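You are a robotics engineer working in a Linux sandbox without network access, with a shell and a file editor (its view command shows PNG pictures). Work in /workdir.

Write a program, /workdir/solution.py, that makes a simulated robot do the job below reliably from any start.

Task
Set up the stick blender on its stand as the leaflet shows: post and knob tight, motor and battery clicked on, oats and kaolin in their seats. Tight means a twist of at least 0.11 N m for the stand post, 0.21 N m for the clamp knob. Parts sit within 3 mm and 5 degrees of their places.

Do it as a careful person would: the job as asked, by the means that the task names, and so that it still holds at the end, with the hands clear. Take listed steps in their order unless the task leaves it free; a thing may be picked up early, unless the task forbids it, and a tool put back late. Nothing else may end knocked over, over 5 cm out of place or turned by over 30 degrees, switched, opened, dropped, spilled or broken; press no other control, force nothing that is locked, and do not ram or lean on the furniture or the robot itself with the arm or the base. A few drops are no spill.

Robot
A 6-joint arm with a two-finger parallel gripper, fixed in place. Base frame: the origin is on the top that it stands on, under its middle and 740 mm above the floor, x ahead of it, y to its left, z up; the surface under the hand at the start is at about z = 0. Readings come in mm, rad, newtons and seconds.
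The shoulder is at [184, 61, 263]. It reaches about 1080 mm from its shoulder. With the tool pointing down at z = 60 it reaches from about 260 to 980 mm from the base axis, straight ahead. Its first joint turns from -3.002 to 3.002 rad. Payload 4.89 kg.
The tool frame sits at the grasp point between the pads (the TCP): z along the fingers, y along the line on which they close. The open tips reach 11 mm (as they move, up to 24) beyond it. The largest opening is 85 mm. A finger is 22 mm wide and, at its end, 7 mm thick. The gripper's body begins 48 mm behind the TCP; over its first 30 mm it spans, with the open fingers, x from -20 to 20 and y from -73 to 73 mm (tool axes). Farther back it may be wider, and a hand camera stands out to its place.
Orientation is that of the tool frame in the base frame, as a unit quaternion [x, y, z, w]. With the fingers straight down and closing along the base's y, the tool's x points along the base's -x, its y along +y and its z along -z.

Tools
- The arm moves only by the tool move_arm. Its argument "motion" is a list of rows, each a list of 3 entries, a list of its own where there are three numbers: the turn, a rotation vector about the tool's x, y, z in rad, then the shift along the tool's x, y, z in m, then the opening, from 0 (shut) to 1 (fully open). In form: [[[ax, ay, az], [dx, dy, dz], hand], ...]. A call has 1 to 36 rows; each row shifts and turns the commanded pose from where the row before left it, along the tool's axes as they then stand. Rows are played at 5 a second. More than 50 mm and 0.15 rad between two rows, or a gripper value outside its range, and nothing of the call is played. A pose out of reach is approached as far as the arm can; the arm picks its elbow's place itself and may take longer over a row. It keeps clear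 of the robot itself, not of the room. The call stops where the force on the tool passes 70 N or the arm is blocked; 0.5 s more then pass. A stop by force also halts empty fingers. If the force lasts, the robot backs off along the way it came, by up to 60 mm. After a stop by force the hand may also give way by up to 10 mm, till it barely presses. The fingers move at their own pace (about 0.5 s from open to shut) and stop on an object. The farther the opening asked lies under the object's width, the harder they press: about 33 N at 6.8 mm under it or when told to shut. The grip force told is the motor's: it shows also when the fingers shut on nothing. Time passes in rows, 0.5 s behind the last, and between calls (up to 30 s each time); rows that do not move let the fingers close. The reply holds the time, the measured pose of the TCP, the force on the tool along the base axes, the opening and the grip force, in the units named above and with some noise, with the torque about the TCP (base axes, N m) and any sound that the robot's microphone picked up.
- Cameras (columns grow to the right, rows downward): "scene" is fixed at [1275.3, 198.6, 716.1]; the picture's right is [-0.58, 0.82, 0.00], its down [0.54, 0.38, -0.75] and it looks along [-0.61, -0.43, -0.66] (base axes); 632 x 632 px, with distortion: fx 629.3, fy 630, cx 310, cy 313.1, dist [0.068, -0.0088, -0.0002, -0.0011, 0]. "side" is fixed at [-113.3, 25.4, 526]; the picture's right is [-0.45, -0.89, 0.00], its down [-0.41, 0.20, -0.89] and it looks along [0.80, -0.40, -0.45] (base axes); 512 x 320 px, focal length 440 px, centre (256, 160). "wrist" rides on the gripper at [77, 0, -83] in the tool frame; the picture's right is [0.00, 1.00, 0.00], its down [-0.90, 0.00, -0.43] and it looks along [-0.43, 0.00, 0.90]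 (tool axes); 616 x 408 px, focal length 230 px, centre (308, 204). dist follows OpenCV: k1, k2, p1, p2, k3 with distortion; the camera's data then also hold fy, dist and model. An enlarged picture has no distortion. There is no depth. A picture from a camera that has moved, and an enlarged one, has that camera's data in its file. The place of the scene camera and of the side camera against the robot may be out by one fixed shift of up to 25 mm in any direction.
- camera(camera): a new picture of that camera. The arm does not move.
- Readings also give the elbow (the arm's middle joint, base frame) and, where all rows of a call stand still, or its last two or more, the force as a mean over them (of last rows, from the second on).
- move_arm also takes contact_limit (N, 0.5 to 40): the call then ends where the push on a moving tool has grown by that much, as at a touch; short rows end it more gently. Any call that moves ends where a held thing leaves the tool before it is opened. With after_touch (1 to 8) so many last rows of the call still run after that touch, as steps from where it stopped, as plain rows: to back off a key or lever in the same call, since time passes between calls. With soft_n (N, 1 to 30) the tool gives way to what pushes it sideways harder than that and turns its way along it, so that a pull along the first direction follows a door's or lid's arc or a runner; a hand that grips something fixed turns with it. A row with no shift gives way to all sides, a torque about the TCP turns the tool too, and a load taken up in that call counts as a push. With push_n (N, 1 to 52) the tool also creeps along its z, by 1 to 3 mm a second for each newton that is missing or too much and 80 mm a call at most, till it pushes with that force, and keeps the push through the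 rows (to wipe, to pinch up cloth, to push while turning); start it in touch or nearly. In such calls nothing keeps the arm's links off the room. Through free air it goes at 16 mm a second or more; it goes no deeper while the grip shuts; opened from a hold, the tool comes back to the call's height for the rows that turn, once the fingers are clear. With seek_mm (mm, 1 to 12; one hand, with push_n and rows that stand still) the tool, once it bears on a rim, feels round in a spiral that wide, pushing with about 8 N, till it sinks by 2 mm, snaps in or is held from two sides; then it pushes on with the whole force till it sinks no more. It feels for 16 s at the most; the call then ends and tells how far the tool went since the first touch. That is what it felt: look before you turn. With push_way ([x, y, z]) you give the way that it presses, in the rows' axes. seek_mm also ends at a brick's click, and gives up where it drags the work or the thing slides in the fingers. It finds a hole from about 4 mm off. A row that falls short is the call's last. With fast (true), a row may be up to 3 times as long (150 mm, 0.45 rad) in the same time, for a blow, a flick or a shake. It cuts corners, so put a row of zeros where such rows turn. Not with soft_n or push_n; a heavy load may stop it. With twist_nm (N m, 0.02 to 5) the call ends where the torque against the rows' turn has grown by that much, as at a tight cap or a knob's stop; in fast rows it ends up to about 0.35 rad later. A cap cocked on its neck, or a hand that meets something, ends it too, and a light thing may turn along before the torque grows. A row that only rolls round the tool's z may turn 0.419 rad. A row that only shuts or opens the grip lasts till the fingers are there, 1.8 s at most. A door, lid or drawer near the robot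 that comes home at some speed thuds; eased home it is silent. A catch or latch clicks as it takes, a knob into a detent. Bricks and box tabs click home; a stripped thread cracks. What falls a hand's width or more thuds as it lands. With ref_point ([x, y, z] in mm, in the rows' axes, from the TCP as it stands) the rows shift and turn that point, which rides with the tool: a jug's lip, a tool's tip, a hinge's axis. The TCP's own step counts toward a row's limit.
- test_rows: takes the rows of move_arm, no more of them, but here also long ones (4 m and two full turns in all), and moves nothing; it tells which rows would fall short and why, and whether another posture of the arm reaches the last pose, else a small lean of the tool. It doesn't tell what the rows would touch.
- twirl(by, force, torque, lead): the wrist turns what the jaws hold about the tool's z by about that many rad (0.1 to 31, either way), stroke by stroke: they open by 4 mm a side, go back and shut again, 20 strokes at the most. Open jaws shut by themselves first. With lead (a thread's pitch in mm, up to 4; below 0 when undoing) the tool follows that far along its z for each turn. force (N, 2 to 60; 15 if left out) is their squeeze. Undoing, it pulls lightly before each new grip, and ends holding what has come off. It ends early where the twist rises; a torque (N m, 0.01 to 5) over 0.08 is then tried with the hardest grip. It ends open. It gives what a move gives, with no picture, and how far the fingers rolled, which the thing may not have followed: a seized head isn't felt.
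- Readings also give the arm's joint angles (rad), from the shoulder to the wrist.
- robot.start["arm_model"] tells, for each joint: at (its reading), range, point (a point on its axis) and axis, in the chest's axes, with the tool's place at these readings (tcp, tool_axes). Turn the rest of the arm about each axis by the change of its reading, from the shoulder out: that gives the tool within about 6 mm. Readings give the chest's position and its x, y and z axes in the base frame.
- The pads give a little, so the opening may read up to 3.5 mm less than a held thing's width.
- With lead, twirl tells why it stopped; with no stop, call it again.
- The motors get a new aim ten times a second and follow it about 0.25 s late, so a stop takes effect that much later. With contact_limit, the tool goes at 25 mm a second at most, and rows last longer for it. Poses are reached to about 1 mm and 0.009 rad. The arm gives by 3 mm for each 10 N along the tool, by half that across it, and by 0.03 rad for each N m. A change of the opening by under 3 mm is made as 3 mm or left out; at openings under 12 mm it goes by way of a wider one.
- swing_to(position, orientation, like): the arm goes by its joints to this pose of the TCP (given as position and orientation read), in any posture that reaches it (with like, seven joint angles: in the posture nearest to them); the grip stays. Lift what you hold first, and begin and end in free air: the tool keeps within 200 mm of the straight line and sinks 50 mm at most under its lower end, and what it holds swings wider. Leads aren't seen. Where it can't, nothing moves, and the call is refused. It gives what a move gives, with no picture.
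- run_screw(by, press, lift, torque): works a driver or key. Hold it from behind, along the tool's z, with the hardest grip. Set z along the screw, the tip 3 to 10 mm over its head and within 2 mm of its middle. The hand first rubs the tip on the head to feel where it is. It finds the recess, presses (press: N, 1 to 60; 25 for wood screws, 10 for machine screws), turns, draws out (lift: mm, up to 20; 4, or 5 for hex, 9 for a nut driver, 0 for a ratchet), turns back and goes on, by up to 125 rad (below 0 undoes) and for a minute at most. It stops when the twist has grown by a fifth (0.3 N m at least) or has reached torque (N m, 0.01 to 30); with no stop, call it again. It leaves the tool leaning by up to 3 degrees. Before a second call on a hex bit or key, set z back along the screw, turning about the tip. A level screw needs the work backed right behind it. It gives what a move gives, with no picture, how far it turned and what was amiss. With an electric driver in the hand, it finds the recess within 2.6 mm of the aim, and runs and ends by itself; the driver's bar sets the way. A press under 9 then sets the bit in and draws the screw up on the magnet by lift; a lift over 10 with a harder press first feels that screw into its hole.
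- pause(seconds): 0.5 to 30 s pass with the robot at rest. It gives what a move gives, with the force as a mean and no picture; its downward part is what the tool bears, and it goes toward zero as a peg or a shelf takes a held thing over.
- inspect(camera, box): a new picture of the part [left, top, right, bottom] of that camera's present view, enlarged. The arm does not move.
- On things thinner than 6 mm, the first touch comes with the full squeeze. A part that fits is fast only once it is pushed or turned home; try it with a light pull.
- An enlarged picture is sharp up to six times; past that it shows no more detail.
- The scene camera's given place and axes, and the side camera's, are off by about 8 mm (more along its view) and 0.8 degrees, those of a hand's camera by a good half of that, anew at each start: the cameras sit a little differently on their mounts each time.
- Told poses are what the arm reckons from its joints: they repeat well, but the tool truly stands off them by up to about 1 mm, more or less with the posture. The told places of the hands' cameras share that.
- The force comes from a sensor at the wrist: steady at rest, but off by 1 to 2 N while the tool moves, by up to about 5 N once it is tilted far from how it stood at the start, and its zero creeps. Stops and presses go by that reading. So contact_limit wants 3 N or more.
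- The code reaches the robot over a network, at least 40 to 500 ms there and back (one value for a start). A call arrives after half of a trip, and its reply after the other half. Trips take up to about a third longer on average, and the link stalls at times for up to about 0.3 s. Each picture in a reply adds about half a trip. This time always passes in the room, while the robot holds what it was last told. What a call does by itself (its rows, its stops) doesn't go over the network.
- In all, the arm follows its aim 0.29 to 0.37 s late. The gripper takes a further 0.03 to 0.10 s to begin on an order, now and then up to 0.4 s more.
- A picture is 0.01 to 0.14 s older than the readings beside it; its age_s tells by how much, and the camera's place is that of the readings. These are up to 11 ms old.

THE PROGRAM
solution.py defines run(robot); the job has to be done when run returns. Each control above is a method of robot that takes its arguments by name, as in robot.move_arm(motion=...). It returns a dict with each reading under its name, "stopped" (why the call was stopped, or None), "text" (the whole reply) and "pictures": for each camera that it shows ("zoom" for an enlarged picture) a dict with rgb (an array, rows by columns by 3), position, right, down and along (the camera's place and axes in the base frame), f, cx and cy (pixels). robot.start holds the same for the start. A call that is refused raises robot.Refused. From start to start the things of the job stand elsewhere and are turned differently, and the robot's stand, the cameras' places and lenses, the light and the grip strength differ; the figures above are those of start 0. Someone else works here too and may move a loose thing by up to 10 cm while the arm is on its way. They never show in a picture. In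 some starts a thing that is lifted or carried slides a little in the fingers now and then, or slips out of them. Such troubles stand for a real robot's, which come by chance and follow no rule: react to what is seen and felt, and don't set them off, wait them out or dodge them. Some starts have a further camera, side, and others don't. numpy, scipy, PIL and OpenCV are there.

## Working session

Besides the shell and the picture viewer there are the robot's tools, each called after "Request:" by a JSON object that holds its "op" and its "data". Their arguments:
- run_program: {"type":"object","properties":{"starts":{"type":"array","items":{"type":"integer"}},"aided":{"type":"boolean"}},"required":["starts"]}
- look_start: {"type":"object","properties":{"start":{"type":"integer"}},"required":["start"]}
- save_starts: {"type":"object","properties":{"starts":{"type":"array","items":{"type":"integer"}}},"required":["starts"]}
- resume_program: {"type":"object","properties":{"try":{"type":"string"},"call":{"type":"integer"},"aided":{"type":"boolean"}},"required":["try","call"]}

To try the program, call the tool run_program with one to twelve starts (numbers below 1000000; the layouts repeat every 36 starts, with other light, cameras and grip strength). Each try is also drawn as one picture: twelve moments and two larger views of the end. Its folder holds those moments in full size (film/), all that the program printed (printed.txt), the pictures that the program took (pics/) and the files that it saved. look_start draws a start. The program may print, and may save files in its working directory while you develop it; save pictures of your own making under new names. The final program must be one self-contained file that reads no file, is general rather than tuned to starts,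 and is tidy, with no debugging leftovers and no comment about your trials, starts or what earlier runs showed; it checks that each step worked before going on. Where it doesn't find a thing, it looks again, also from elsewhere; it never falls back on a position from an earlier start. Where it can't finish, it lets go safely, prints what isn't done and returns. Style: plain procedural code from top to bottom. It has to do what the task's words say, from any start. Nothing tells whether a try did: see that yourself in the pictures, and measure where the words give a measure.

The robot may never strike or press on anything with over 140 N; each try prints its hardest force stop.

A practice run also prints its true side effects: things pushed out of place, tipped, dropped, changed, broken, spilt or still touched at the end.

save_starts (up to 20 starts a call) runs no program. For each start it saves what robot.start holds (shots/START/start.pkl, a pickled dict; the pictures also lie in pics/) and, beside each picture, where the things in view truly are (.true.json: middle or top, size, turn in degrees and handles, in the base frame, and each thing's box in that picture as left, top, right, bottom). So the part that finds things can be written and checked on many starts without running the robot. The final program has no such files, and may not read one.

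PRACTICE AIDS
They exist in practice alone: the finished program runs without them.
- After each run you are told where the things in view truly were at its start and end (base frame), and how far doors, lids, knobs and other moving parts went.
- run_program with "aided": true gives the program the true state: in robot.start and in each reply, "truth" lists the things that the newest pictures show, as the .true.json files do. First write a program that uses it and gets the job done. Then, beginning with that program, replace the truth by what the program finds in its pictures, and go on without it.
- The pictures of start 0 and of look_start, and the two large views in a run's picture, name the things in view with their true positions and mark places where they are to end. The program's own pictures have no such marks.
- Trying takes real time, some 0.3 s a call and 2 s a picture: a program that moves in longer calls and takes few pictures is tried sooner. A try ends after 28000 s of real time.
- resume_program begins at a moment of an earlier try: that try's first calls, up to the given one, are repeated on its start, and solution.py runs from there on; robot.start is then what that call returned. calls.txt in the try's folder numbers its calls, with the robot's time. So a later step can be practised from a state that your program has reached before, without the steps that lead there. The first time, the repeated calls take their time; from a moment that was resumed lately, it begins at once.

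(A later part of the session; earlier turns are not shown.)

View /workdir/runs/040_start34/film.png

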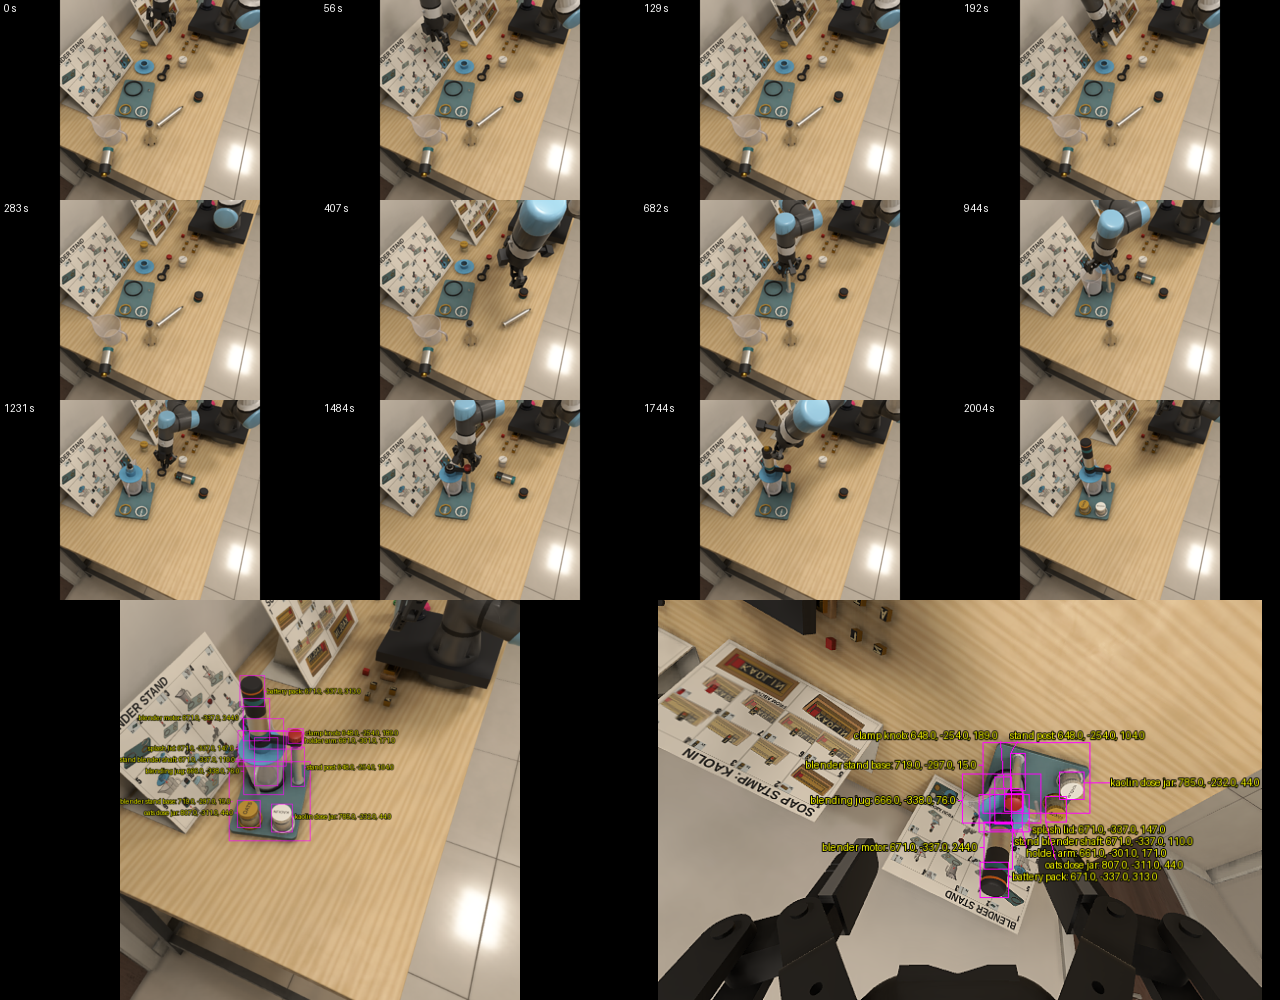

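Request:
{"op": "run_program", "data": {"starts": [237,238,239,240,241,242,243,244,245,246]}}

```text
start 237: the program ran to its end; ended at 1291 s after 535 calls; force stops 0; side effects: none; picture: runs/041_start237/film.png
truly, at the start (base frame, mm): blender stand base middle [580.0, -346.0, 15.0], turned 175.0 degrees; blending jug middle [927.0, -382.0, 60.0], turned 112.0 degrees; stand blender shaft middle [824.0, -213.0, 90.0], turned 148.0 degrees; splash lid middle [367.0, -411.0, 17.0], turned -171.0 degrees; holder arm middle [485.0, -157.0, 7.0], turned -1.0 degrees; oats dose jar middle [267.0, -528.0, 28.0], turned -22.0 degrees; kaolin dose jar middle [326.0, -278.0, 28.0], turned -120.0 degrees; stand post middle [669.0, -172.0, 13.0], turned -29.0 degrees; clamp knob middle [358.0, -121.0, 11.0], turned -113.0 degrees; blender motor middle [781.0, -347.0, 23.0], turned -148.0 degrees; battery pack middle [248.0, -361.0, 22.0], turned -86.0 degrees; blender stand leaflet middle [605.0, -592.0, 133.0], turned 180.0 degrees; letter n block middle [155.0, -248.0, 12.0], turned -90.0 degrees; soap stamp leaflet middle [-15.0, -517.0, 133.0], turned 180.0 degrees; letter l block middle [100.0, -248.0, 12.0], turned 0.0 degrees
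truly, at the end (base frame, mm): blender stand base middle [580.0, -347.0, 15.0], turned 175.0 degrees; blending jug middle [645.0, -327.0, 76.0], turned 175.0 degrees; stand blender shaft middle [640.0, -327.0, 110.0], turned 143.0 degrees; splash lid middle [641.0, -328.0, 147.0], turned -145.0 degrees; holder arm middle [637.0, -364.0, 171.0], turned 175.0 degrees; oats dose jar middle [503.0, -303.0, 44.0], turned 78.0 degrees; kaolin dose jar middle [496.0, -386.0, 44.0], turned -140.0 degrees; stand post middle [632.0, -411.0, 104.0], turned 102.0 degrees; clamp knob middle [632.0, -411.0, 189.0], turned -163.0 degrees; blender motor middle [640.0, -327.0, 244.0], turned 175.0 degrees; battery pack middle [640.0, -327.0, 313.0], turned -46.0 degrees
truly, parts that move: light switch rocker turns from -7 (shut) to 7 (open) degrees: 7 at the start, 7 to 7 on the way, 7 at the end
The blender is set up.

start 238: the program ran to its end; ended at 1622 s after 592 calls; force stops 0; side effects: none; picture: runs/041_start238/film.png
truly, at the start (base frame, mm): blender stand base middle [776.0, -267.0, 15.0], turned -172.0 degrees; blending jug middle [1002.0, -307.0, 60.0], turned 96.0 degrees; stand blender shaft middle [958.0, -142.0, 90.0], turned 163.0 degrees; splash lid middle [546.0, -361.0, 17.0], turned 96.0 degrees; holder arm middle [723.0, -95.0, 7.0], turned -76.0 degrees; oats dose jar middle [404.0, -373.0, 28.0], turned -125.0 degrees; kaolin dose jar middle [560.0, -109.0, 28.0], turned 68.0 degrees; stand post middle [426.0, -182.0, 13.0], turned 6.0 degrees; clamp knob middle [554.0, -223.0, 11.0], turned -78.0 degrees; blender motor middle [1019.0, -48.0, 23.0], turned -11.0 degrees; battery pack middle [296.0, -289.0, 22.0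], turned -35.0 degrees
truly, at the end (base frame, mm): blender stand base middle [776.0, -267.0, 15.0], turned -172.0 degrees; blending jug middle [835.0, -234.0, 76.0], turned -172.0 degrees; stand blender shaft middle [830.0, -235.0, 110.0], turned 155.0 degrees; splash lid middle [831.0, -235.0, 147.0], turned 119.0 degrees; holder arm middle [835.0, -272.0, 171.0], turned -172.0 degrees; oats dose jar middle [691.0, -242.0, 44.0], turned -132.0 degrees; kaolin dose jar middle [703.0, -323.0, 44.0], turned 22.0 degrees; stand post middle [841.0, -319.0, 104.0], turned 67.0 degrees; clamp knob middle [841.0, -319.0, 189.0], turned -99.0 degrees; blender motor middle [830.0, -235.0, 244.0], turned -172.0 degrees; battery pack middle [830.0, -235.0, 313.0], turned -88.0 degrees
truly, parts that move: light switch rocker turns from -7 (shut) to 7 (open) degrees: 7 at the start, 7 to 7 on the way, 7 at the end; door lever turns from 0 (shut) to 40 (open) degrees: -0 at the start, -0 to -0 on the way, -0 at the end
the kaolin has left the fingers; trying again
The blender is set up.

start 239: the program ran to its end; ended at 1668 s after 590 calls; force stops 0; side effects: none; picture: runs/041_start239/film.png
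truly, at the start (base frame, mm): blender stand base middle [751.0, -307.0, 15.0], turned -11.0 degrees; blending jug middle [988.0, -469.0, 60.0], turned 73.0 degrees; stand blender shaft middle [951.0, -216.0, 90.0], turned 171.0 degrees; splash lid middle [519.0, -404.0, 17.0], turned -177.0 degrees; holder arm middle [476.0, -282.0, 7.0], turned 80.0 degrees; oats dose jar middle [405.0, -125.0, 28.0], turned -89.0 degrees; kaolin dose jar middle [299.0, -364.0, 28.0], turned -1.0 degrees; stand post middle [591.0, -304.0, 13.0], turned -4.0 degrees; clamp knob middle [595.0, -151.0, 11.0], turned -170.0 degrees; blender motor middle [901.0, -95.0, 23.0], turned -65.0 degrees; battery pack middle [366.0, -252.0, 22.0], turned 90.0 degrees; letter a block middle [305.0, -183.0, 12.0], turned 180.0 degrees; letter n block middle [305.0, -248.0, 12.0], turned -90.0 degrees; letter t block middle [250.0, -183.0, 12.0], turned 180.0 degrees; letter l block middle [250.0, -248.0, 12.0], turned 0.0 degrees; lock wedge middle [195.0, -293.0, 11.0], turned 180.0 degrees
truly, at the end (base frame, mm): blender stand base middle [751.0, -306.0, 15.0], turned -11.0 degrees; blending jug middle [685.0, -318.0, 76.0], turned -11.0 degrees; stand blender shaft middle [691.0, -320.0, 110.0], turned 147.0 degrees; splash lid middle [691.0, -321.0, 147.0], turned -159.0 degrees; holder arm middle [697.0, -284.0, 171.0], turned -10.0 degrees; oats dose jar middle [823.0, -357.0, 44.0], turned -130.0 degrees; kaolin dose jar middle [839.0, -277.0, 44.0], turned 55.0 degrees; stand post middle [706.0, -236.0, 104.0], turned -145.0 degrees; clamp knob middle [706.0, -236.0, 189.0], turned 121.0 degrees; blender motor middle [691.0, -320.0, 244.0], turned -12.0 degrees; battery pack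 middle [691.0, -320.0, 313.0], turned 93.0 degrees
truly, parts that move: light switch rocker turns from -7 (shut) to 7 (open) degrees: 7 at the start, 7 to 7 on the way, 7 at the end
the shaft does not sit in its place; trying again
the motor has left the fingers; trying again
The blender is set up.

start 240: the program ran to its end; ended at 1219 s after 513 calls; force stops 0; side effects: none; picture: runs/041_start240/film.png
truly, at the start (base frame, mm): blender stand base middle [696.0, -289.0, 15.0], turned 17.0 degrees; blending jug middle [952.0, -324.0, 60.0], turned -7.0 degrees; stand blender shaft middle [931.0, -147.0, 90.0], turned -179.0 degrees; splash lid middle [477.0, -349.0, 17.0], turned -174.0 degrees; holder arm middle [512.0, -195.0, 7.0], turned -4.0 degrees; oats dose jar middle [311.0, -211.0, 28.0], turned 168.0 degrees; kaolin dose jar middle [377.0, -80.0, 28.0], turned 150.0 degrees; stand post middle [574.0, 6.0, 13.0], turned -80.0 degrees; clamp knob middle [660.0, -46.0, 11.0], turned -46.0 degrees; blender motor middle [789.0, -42.0, 23.0], turned -52.0 degrees; battery pack middle [363.0, -373.0, 22.0], turned -73.0 degrees
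truly, at the end (base frame, mm): blender stand base middle [696.0, -289.0, 15.0], turned 17.0 degrees; blending jug middle [643.0, -334.0, 76.0], turned 17.0 degrees; stand blender shaft middle [649.0, -329.0, 110.0], turned 136.0 degrees; splash lid middle [648.0, -331.0, 147.0], turned -173.0 degrees; holder arm middle [637.0, -295.0, 171.0], turned 17.0 degrees; oats dose jar middle [784.0, -300.0, 44.0], turned -84.0 degrees; kaolin dose jar middle [759.0, -222.0, 44.0], turned -103.0 degrees; stand post middle [623.0, -249.0, 104.0], turned -57.0 degrees; clamp knob middle [623.0, -249.0, 189.0], turned -105.0 degrees; blender motor middle [648.0, -330.0, 244.0], turned 15.0 degrees; battery pack middle [647.0, -330.0, 314.0], turned -12.0 degrees
truly, parts that move: light switch rocker turns from -7 (shut) to 7 (open) degrees: 7 at the start, 7 to 7 on the way, 7 at the end
The blender is set up.

start 241: the program ran to its end; ended at 1278 s after 535 calls; force stops 0; side effects: none; picture: runs/041_start241/film.png
truly, at the start (base frame, mm): blender stand base middle [722.0, -67.0, 15.0], turned 149.0 degrees; blending jug middle [1007.0, -322.0, 60.0], turned 95.0 degrees; stand blender shaft middle [949.0, -172.0, 90.0], turned -177.0 degrees; splash lid middle [704.0, -292.0, 17.0], turned 98.0 degrees; holder arm middle [508.0, -268.0, 7.0], turned 99.0 degrees; oats dose jar middle [281.0, -285.0, 28.0], turned -68.0 degrees; kaolin dose jar middle [465.0, -186.0, 28.0], turned 179.0 degrees; stand post middle [639.0, -411.0, 13.0], turned 5.0 degrees; clamp knob middle [593.0, -351.0, 11.0], turned 95.0 degrees; blender motor middle [1044.0, -64.0, 23.0], turned 46.0 degrees; battery pack middle [416.0, -101.0, 22.0],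 turned 93.0 degrees; letter n block middle [305.0, -198.0, 12.0], turned -90.0 degrees; letter a block middle [305.0, -133.0, 12.0], turned 180.0 degrees; letter l block middle [250.0, -198.0, 12.0], turned 0.0 degrees; letter t block middle [250.0, -133.0, 12.0], turned 180.0 degrees; lock wedge middle [195.0, -243.0, 11.0], turned 180.0 degrees
truly, at the end (base frame, mm): blender stand base middle [722.0, -67.0, 15.0], turned 149.0 degrees; blending jug middle [789.0, -77.0, 76.0], turned 149.0 degrees; stand blender shaft middle [785.0, -76.0, 110.0], turned -179.0 degrees; splash lid middle [786.0, -75.0, 147.0], turned 112.0 degrees; holder arm middle [765.0, -107.0, 171.0], turned 148.0 degrees; oats dose jar middle [672.0, 6.0, 44.0], turned 96.0 degrees; kaolin dose jar middle [629.0, -64.0, 44.0], turned -123.0 degrees; stand post middle [740.0, -148.0, 104.0], turned 133.0 degrees; clamp knob middle [740.0, -148.0, 189.0], turned 154.0 degrees; blender motor middle [785.0, -76.0, 244.0], turned 149.0 degrees; battery pack middle [785.0, -76.0, 313.0], turned 62.0 degrees
truly, parts that move: light switch rocker turns from -7 (shut) to 7 (open) degrees: 7 at the start, 7 to 7 on the way, 7 at the end
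The blender is set up.

start 242: the program ran to its end; ended at 1308 s after 515 calls; force stops 0; side effects: none; picture: runs/041_start242/film.png
truly, at the start (base frame, mm): blender stand base middle [642.0, -302.0, 15.0], turned 179.0 degrees; blending jug middle [894.0, -382.0, 60.0], turned 89.0 degrees; stand blender shaft middle [873.0, -222.0, 90.0], turned -177.0 degrees; splash lid middle [346.0, -498.0, 17.0], turned 42.0 degrees; holder arm middle [556.0, -60.0, 7.0], turned -133.0 degrees; oats dose jar middle [345.0, -144.0, 28.0], turned 61.0 degrees; kaolin dose jar middle [392.0, -241.0, 28.0], turned 4.0 degrees; stand post middle [558.0, -448.0, 13.0], turned -167.0 degrees; clamp knob middle [709.0, -151.0, 11.0], turned -30.0 degrees; blender motor middle [866.0, -112.0, 23.0], turned -67.0 degrees; battery pack middle [280.0, -254.0, 22.0], turned 16.0 degrees; soap stamp leaflet middle [35.0, -517.0, 133.0], turned 180.0 degrees; letter n block middle [205.0, -248.0, 12.0], turned -90.0 degrees; letter l block middle [150.0, -248.0, 12.0], turned 0.0 degrees; lock wedge middle [95.0, -293.0, 11.0], turned 180.0 degrees; letter a block middle [205.0, -183.0, 12.0], turned 180.0 degrees
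truly, at the end (base frame, mm): blender stand base middle [642.0, -302.0, 15.0], turned 179.0 degrees; blending jug middle [705.0, -279.0, 76.0], turned 179.0 degrees; stand blender shaft middle [701.0, -278.0, 110.0], turned -176.0 degrees; splash lid middle [701.0, -277.0, 147.0], turned 92.0 degrees; holder arm middle [700.0, -315.0, 171.0], turned 179.0 degrees; oats dose jar middle [563.0, -265.0, 44.0], turned -71.0 degrees; kaolin dose jar middle [561.0, -347.0, 44.0], turned -12.0 degrees; stand post middle [699.0, -363.0, 104.0], turned -15.0 degrees; clamp knob middle [699.0, -363.0, 189.0], turned -24.0 degrees; blender motor middle [701.0, -278.0, 244.0], turned 180.0 degrees; battery pack middle [701.0, -278.0, 313.0], turned 15.0 degrees
truly, parts that move: light switch rocker turns from -7 (shut) to 7 (open) degrees: 7 at the start, 7 to 7 on the way, 7 at the end
The blender is set up.

start 243: the program ran to its end; ended at 1376 s after 471 calls; force stops 0; side effects: none; picture: runs/041_start243/film.png
truly, at the start (base frame, mm): blender stand base middle [705.0, -356.0, 15.0], turned 175.0 degrees; blending jug middle [948.0, -370.0, 60.0], turned 90.0 degrees; stand blender shaft middle [948.0, -212.0, 90.0], turned -178.0 degrees; splash lid middle [409.0, -484.0, 17.0], turned -111.0 degrees; holder arm middle [347.0, -144.0, 7.0], turned 36.0 degrees; oats dose jar middle [444.0, -323.0, 28.0], turned 46.0 degrees; kaolin dose jar middle [287.0, -354.0, 28.0], turned -8.0 degrees; stand post middle [678.0, -176.0, 88.0], turned -176.0 degrees; clamp knob middle [665.0, -107.0, 11.0], turned -115.0 degrees; blender motor middle [782.0, -166.0, 23.0], turned -173.0 degrees; battery pack middle [481.0, -126.0,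 22.0], turned 164.0 degrees
truly, at the end (base frame, mm): blender stand base middle [705.0, -356.0, 15.0], turned 175.0 degrees; blending jug middle [771.0, -337.0, 76.0], turned 175.0 degrees; stand blender shaft middle [765.0, -336.0, 110.0], turned 162.0 degrees; splash lid middle [765.0, -337.0, 147.0], turned -86.0 degrees; holder arm middle [761.0, -373.0, 171.0], turned 175.0 degrees; oats dose jar middle [628.0, -313.0, 44.0], turned 70.0 degrees; kaolin dose jar middle [621.0, -395.0, 44.0], turned 2.0 degrees; stand post middle [757.0, -421.0, 104.0], turned 179.0 degrees; clamp knob middle [757.0, -421.0, 189.0], turned -164.0 degrees; blender motor middle [765.0, -336.0, 244.0], turned 174.0 degrees; battery pack middle [765.0, -336.0, 313.0], turned 158.0 degrees
truly, parts that move: light switch rocker turns from -7 (shut) to 7 (open) degrees: 7 at the start, 7 to 7 on the way, 7 at the end
The blender is set up.

start 244: the program ran to its end; ended at 1423 s after 551 calls; force stops 0; side effects: none; picture: runs/041_start244/film.png
truly, at the start (base frame, mm): blender stand base middle [655.0, -287.0, 15.0], turned -84.0 degrees; blending jug middle [880.0, -348.0, 60.0], turned 7.0 degrees; stand blender shaft middle [876.0, -182.0, 90.0], turned -158.0 degrees; splash lid middle [405.0, -339.0, 17.0], turned -175.0 degrees; holder arm middle [398.0, -99.0, 7.0], turned 129.0 degrees; oats dose jar middle [329.0, -500.0, 28.0], turned 26.0 degrees; kaolin dose jar middle [215.0, -273.0, 28.0], turned 157.0 degrees; stand post middle [276.0, -64.0, 13.0], turned 90.0 degrees; clamp knob middle [595.0, -89.0, 11.0], turned 29.0 degrees; blender motor middle [818.0, -66.0, 23.0], turned 80.0 degrees; battery pack middle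 [511.0, -186.0, 22.0], turned 20.0 degrees; letter n block middle [205.0, -198.0, 12.0], turned -90.0 degrees; letter l block middle [150.0, -198.0, 12.0], turned 0.0 degrees; soap stamp leaflet middle [35.0, -467.0, 133.0], turned 180.0 degrees; lock wedge middle [95.0, -243.0, 11.0], turned 180.0 degrees; letter a block middle [205.0, -133.0, 12.0], turned 180.0 degrees
truly, at the end (base frame, mm): blender stand base middle [655.0, -287.0, 15.0], turned -84.0 degrees; blending jug middle [624.0, -227.0, 76.0], turned -84.0 degrees; stand blender shaft middle [624.0, -232.0, 110.0], turned 177.0 degrees; splash lid middle [624.0, -232.0, 147.0], turned -139.0 degrees; holder arm middle [660.0, -228.0, 171.0], turned -84.0 degrees; oats dose jar middle [626.0, -371.0, 44.0], turned -149.0 degrees; kaolin dose jar middle [709.0, -361.0, 44.0], turned 177.0 degrees; stand post middle [708.0, -224.0, 104.0], turned 149.0 degrees; clamp knob middle [708.0, -224.0, 189.0], turned 111.0 degrees; blender motor middle [624.0, -232.0, 244.0], turned -85.0 degrees; battery pack middle [624.0, -232.0, 313.0], turned -34.0 degrees
truly, parts that move: light switch rocker turns from -7 (shut) to 7 (open) degrees: 7 at the start, 7 to 7 on the way, 7 at the end; door lever turns from 0 (shut) to 40 (open) degrees: -0 at the start, -0 to -0 on the way, -0 at the end
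The blender is set up.

start 245: the program ran to its end; ended at 1372 s after 502 calls; force stops 0; side effects: none; picture: runs/041_start245/film.png
truly, at the start (base frame, mm): blender stand base middle [636.0, -321.0, 15.0], turned -177.0 degrees; blending jug middle [950.0, -392.0, 60.0], turned 89.0 degrees; stand blender shaft middle [795.0, -115.0, 90.0], turned -172.0 degrees; splash lid middle [436.0, -410.0, 17.0], turned -177.0 degrees; holder arm middle [425.0, -247.0, 7.0], turned 146.0 degrees; oats dose jar middle [380.0, -560.0, 28.0], turned -172.0 degrees; kaolin dose jar middle [224.0, -325.0, 28.0], turned -21.0 degrees; stand post middle [409.0, -135.0, 13.0], turned 180.0 degrees; clamp knob middle [575.0, -96.0, 11.0], turned 17.0 degrees; blender motor middle [806.0, -320.0, 23.0], turned -88.0 degrees; battery pack middle [322.0, -369.0, 22.0], turned -61.0 degrees; letter n block middle [205.0, -248.0, 12.0], turned -90.0 degrees; letter a block middle [205.0, -183.0, 12.0], turned 180.0 degrees; letter l block middle [150.0, -248.0, 12.0], turned 0.0 degrees; letter t block middle [150.0, -183.0, 12.0], turned 180.0 degrees
truly, at the end (base frame, mm): blender stand base middle [636.0, -321.0, 15.0], turned -177.0 degrees; blending jug middle [698.0, -292.0, 76.0], turned -177.0 degrees; stand blender shaft middle [693.0, -292.0, 110.0], turned 162.0 degrees; splash lid middle [693.0, -293.0, 147.0], turned -159.0 degrees; holder arm middle [694.0, -329.0, 171.0], turned -177.0 degrees; oats dose jar middle [553.0, -289.0, 44.0], turned -168.0 degrees; kaolin dose jar middle [558.0, -371.0, 44.0], turned -1.0 degrees; stand post middle [697.0, -377.0, 104.0], turned 169.0 degrees; clamp knob middle [697.0, -377.0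, 189.0], turned -38.0 degrees; blender motor middle [693.0, -292.0, 244.0], turned -176.0 degrees; battery pack middle [693.0, -292.0, 313.0], turned -28.0 degrees
truly, parts that move: light switch rocker turns from -7 (shut) to 7 (open) degrees: 7 at the start, 7 to 7 on the way, 7 at the end
The blender is set up.

start 246: the program ran to its end; ended at 1332 s after 528 calls; force stops 0; side effects: none; picture: runs/041_start246/film.png
truly, at the start (base frame, mm): blender stand base middle [743.0, -272.0, 15.0], turned -179.0 degrees; blending jug middle [995.0, -368.0, 60.0], turned -165.0 degrees; stand blender shaft middle [930.0, -192.0, 90.0], turned -174.0 degrees; splash lid middle [544.0, -384.0, 17.0], turned -179.0 degrees; holder arm middle [624.0, -80.0, 7.0], turned -73.0 degrees; oats dose jar middle [412.0, -544.0, 28.0], turned 63.0 degrees; kaolin dose jar middle [389.0, -263.0, 28.0], turned 2.0 degrees; stand post middle [379.0, -364.0, 13.0], turned -42.0 degrees; clamp knob middle [465.0, -143.0, 11.0], turned -99.0 degrees; blender motor middle [1066.0, -165.0, 23.0], turned -113.0 degrees; battery pack middle [483.0, -233.0, 22.0], turned 139.0 degrees
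truly, at the end (base frame, mm): blender stand base middle [743.0, -272.0, 15.0], turned -180.0 degrees; blending jug middle [806.0, -246.0, 76.0], turned -179.0 degrees; stand blender shaft middle [800.0, -246.0, 110.0], turned 172.0 degrees; splash lid middle [800.0, -246.0, 147.0], turned -163.0 degrees; holder arm middle [800.0, -284.0, 171.0], turned -179.0 degrees; oats dose jar middle [661.0, -237.0, 44.0], turned 169.0 degrees; kaolin dose jar middle [663.0, -319.0, 44.0], turned 3.0 degrees; stand post middle [801.0, -332.0, 104.0], turned 135.0 degrees; clamp knob middle [801.0, -332.0, 189.0], turned -141.0 degrees; blender motor middle [800.0, -246.0, 244.0], turned -178.0 degrees; battery pack middle [800.0, -246.0, 313.0], turned 156.0 degrees
truly, parts that move: light switch rocker turns from -7 (shut) to 7 (open) degrees: 7 at the start, 7 to 7 on the way, 7 at the end
The blender is set up.
```

```bash
cmp /workdir/solution.py /tmp/final_040.py && echo same; wc -l /workdir/solution.py; cat /tmp/m.py
```

```text
same
2304 /workdir/solution.py
import numpy as np
# base(x,y,yaw) jug(x,y,z,yaw) shaft lid holder(x,y,z,yaw) oats kaolin post knob motor(x,y,z,yaw) battery
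D={34:[(719,-297,15),(666,-338,76,16),(671,-337,110),(671,-337,147),(661,-301,171,16),(807,-311,44),(785,-232,44),(648,-254,104),(648,-254,189),(671,-337,244,16),(671,-337,313)],
35:[(620,-302,-97),(602,-236,76,-97),(602,-242,110),(603,-242,147),(639,-246,171,-97),(574,-377,44),(657,-387,44),(687,-251,104),(687,-251,189),(602,-242,244,-97),(602,-242,313)],
229:[(678,-290,76),(687,-357,76,75),(688,-352,110),(688,-353,147),(652,-343,171,76),(732,-221,44),(653,-200,44),(606,-331,104),(606,-331,189),(688,-352,244,73),(688,-352,313)],
230:[(766,-147,74),(773,-214,76,74),(774,-209,110),(774,-209,147),(738,-198,171,74),(823,-79,44),(744,-57,44),(692,-185,104),(692,-185,189),(774,-209,244,74),(774,-209,313)],
231:[(238,-635,-134),(263,-573,76,-134),(260,-577,110),(260,-576,147),(286,-602,171,-134),(155,-668,44),(215,-725,44),(321,-636,104),(321,-636,189),(260,-577,244,-135),(260,-577,313)],
232:[(755,-314,176),(820,-294,76,176),(815,-293,110),(814,-293,147),(812,-330,171,176),(677,-271,44),(672,-354,44),(808,-378,104),(808,-378,189),(815,-293,244,176),(815,-293,313)],
233:[(646,-338,89),(669,-402,76,89),(670,-397,110),(671,-397,147),(633,-395,171,88),(683,-258,44),(601,-257,44),(585,-394,104),(585,-394,189),(670,-397,244,89),(670,-397,313)],
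234:[(658,-346,-165),(714,-306,76,-166),(708,-307,110),(709,-307,147),(717,-342,171,-165),(572,-331,44),(592,-411,44),(729,-389,104),(729,-389,189),(708,-307,244,-168),(708,-307,313)],
235:[(689,-283,77),(700,-349,76,77),(701,-344,110),(702,-345,147),(664,-336,171,77),(743,-213,44),(663,-194,44),(617,-325,104),(617,-325,189),(701,-344,244,79),(701,-344,313)],
236:[(700,-233,122),(754,-275,76,121),(751,-269,110),(752,-270,147),(720,-289,171,121),(689,-145,44),(619,-189,44),(679,-314,104),(679,-314,189),(751,-269,244,121),(751,-269,313)]}
N='jug shaft lid holder oats kaolin post knob motor battery'.split()
W=[(-62.1,-25,76),(-57.6,-25,110),(-57.6,-25,147),(-57.6,12.25,171),(80.6,-36,44),(80.6,46.1,44),(-57.6,60,104),(-57.6,60,189),(-57.6,-25,244),(-57.6,-25,313)]
for s,(b,*P) in D.items():
    e=[];a=[]
    for n,w,p in zip(N,W,P):
        z=(complex(*p[:2])-complex(*b[:2]))*np.exp(-1j*np.radians(b[2])); e.append(np.hypot(abs(z-complex(*w[:2])),p[2]-w[2]))
        if len(p)>3: a.append((p[3]-b[2]+180)%360-180)
    print(s,'worst mm %.1f'%max(e),N[int(np.argmax(e))],'yaw jug/holder/motor',a)
```

```bash
cat > /tmp/m2.py <<'EOF'
import re
src=open('/tmp/m.py').read()
new='''D={237:[(580,-347,175),(645,-327,76,175),(640,-327,110),(641,-328,147),(637,-364,171,175),(503,-303,44),(496,-386,44),(632,-411,104),(632,-411,189),(640,-327,244,175),(640,-327,313)],
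238:[(776,-267,-172),(835,-234,76,-172),(830,-235,110),(831,-235,147),(835,-272,171,-172),(691,-242,44),(703,-323,44),(841,-319,104),(841,-319,189),(830,-235,244,-172),(830,-235,313)],
239:[(751,-306,-11),(685,-318,76,-11),(691,-320,110),(691,-321,147),(697,-284,171,-10),(823,-357,44),(839,-277,44),(706,-236,104),(706,-236,189),(691,-320,244,-12),(691,-320,313)],
240:[(696,-289,17),(643,-334,76,17),(649,-329,110),(648,-331,147),(637,-295,171,17),(784,-300,44),(759,-222,44),(623,-249,104),(623,-249,189),(648,-330,244,15),(647,-330,314)],
241:[(722,-67,149),(789,-77,76,149),(785,-76,110),(786,-75,147),(765,-107,171,148),(672,6,44),(629,-64,44),(740,-148,104),(740,-148,189),(785,-76,244,149),(785,-76,313)],
242:[(642,-302,179),(705,-279,76,179),(701,-278,110),(701,-277,147),(700,-315,171,179),(563,-265,44),(561,-347,44),(699,-363,104),(699,-363,189),(701,-278,244,180),(701,-278,313)],
243:[(705,-356,175),(771,-337,76,175),(765,-336,110),(765,-337,147),(761,-373,171,175),(628,-313,44),(621,-395,44),(757,-421,104),(757,-421,189),(765,-336,244,174),(765,-336,313)],
244:[(655,-287,-84),(624,-227,76,-84),(624,-232,110),(624,-232,147),(660,-228,171,-84),(626,-371,44),(709,-361,44),(708,-224,104),(708,-224,189),(624,-232,244,-85),(624,-232,313)],
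245:[(636,-321,-177),(698,-292,76,-177),(693,-292,110),(693,-293,147),(694,-329,171,-177),(553,-289,44),(558,-371,44),(697,-377,104),(697,-377,189),(693,-292,244,-176),(693,-292,313)],
246:[(743,-272,-180),(806,-246,76,-179),(800,-246,110),(800,-246,147),(800,-284,171,-179),(661,-237,44),(663,-319,44),(801,-332,104),(801,-332,189),(800,-246,244,-178),(800,-246,313)]}
'''
i=src.index('D={'); j=src.index("N='jug")
exec(src[:i]+new+src[j:])
EOF
python3 /tmp/m2.py; ls /workdir; ls -d /workdir/*/* | tail -25
```

```text
237 worst mm 1.7 lid yaw jug/holder/motor [0, 0, 0]
238 worst mm 1.6 lid yaw jug/holder/motor [0, 0, 0]
239 worst mm 2.0 lid yaw jug/holder/motor [0, 1, -1]
240 worst mm 3.1 jug yaw jug/holder/motor [0, 0, -2]
241 worst mm 1.8 lid yaw jug/holder/motor [0, -1, 0]
242 worst mm 1.4 lid yaw jug/holder/motor [0, 0, 1]
243 worst mm 2.0 jug yaw jug/holder/motor [0, 0, -1]
244 worst mm 1.6 oats yaw jug/holder/motor [0, 0, -1]
245 worst mm 1.5 jug yaw jug/holder/motor [0, 0, 1]
246 worst mm 1.7 oats yaw jug/holder/motor [1, 1, 2]
__pycache__
dev
pics
runs
shots
solution.py
src
start0
/workdir/shots/17
/workdir/shots/18
/workdir/shots/19
/workdir/shots/2
/workdir/shots/20
/workdir/shots/21
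/workdir/shots/22
/workdir/shots/23
/workdir/shots/3
/workdir/shots/4
/workdir/shots/5
/workdir/shots/6
/workdir/shots/7
/workdir/shots/8
/workdir/shots/9
/workdir/src/a_head.py
/workdir/src/b_room.py
/workdir/src/c_move.py
/workdir/src/d_edges.py
/workdir/src/e_see.py
/workdir/src/f_find.py
/workdir/src/g_plan.py
/workdir/src/h_hand.py
/workdir/src/i_steps.py
/workdir/start0/pics
```

```bash
cd /workdir/runs; ls | tail -8; d=$(ls -d *041* | head -20); echo $d; find . -path '*041*' -path '*240*' -maxdepth 3 | head -30
```

```text
041_start239
041_start240
041_start241
041_start242
041_start243
041_start244
041_start245
041_start246
041_start237 041_start238 041_start239 041_start240 041_start241 041_start242 041_start243 041_start244 041_start245 041_start246
./041_start240
./041_start240/film
./041_start240/film/08_580s.png
./041_start240/film/07_467s.png
./041_start240/film/03_136s.png
./041_start240/film/10_1077s.png
./041_start240/film/06_374s.png
./041_start240/film/01_34s.png
./041_start240/film/00_0s.png
./041_start240/film/04_173s.png
./041_start240/film/02_97s.png
./041_start240/film/05_222s.png
./041_start240/film/09_786s.png
./041_start240/film/11_1219s.png
./041_start240/calls.txt
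./041_start240/solution.py
./041_start240/printed.txt
./041_start240/pics
./041_start240/pics/122_zoom.png
./041_start240/pics/458_zoom.json
./041_start240/pics/298_zoom.json
./041_start240/pics/090_zoom.json
./041_start240/pics/178_wrist.png
./041_start240/pics/475_zoom.png
./041_start240/pics/021_zoom.png
./041_start240/pics/212_zoom.png
./041_start240/pics/557_zoom.png
./041_start240/pics/371_zoom.json
./041_start240/pics/031_zoom.json
./041_start240/pics/458_zoom.png
```

```bash
cd /workdir/runs/041_start240; ls; cat printed.txt | tail -30; ls ../ | grep -i png | tail -3
```

```text
calls.txt
film
film.png
pics
printed.txt
solution.py
The blender is set up.
```

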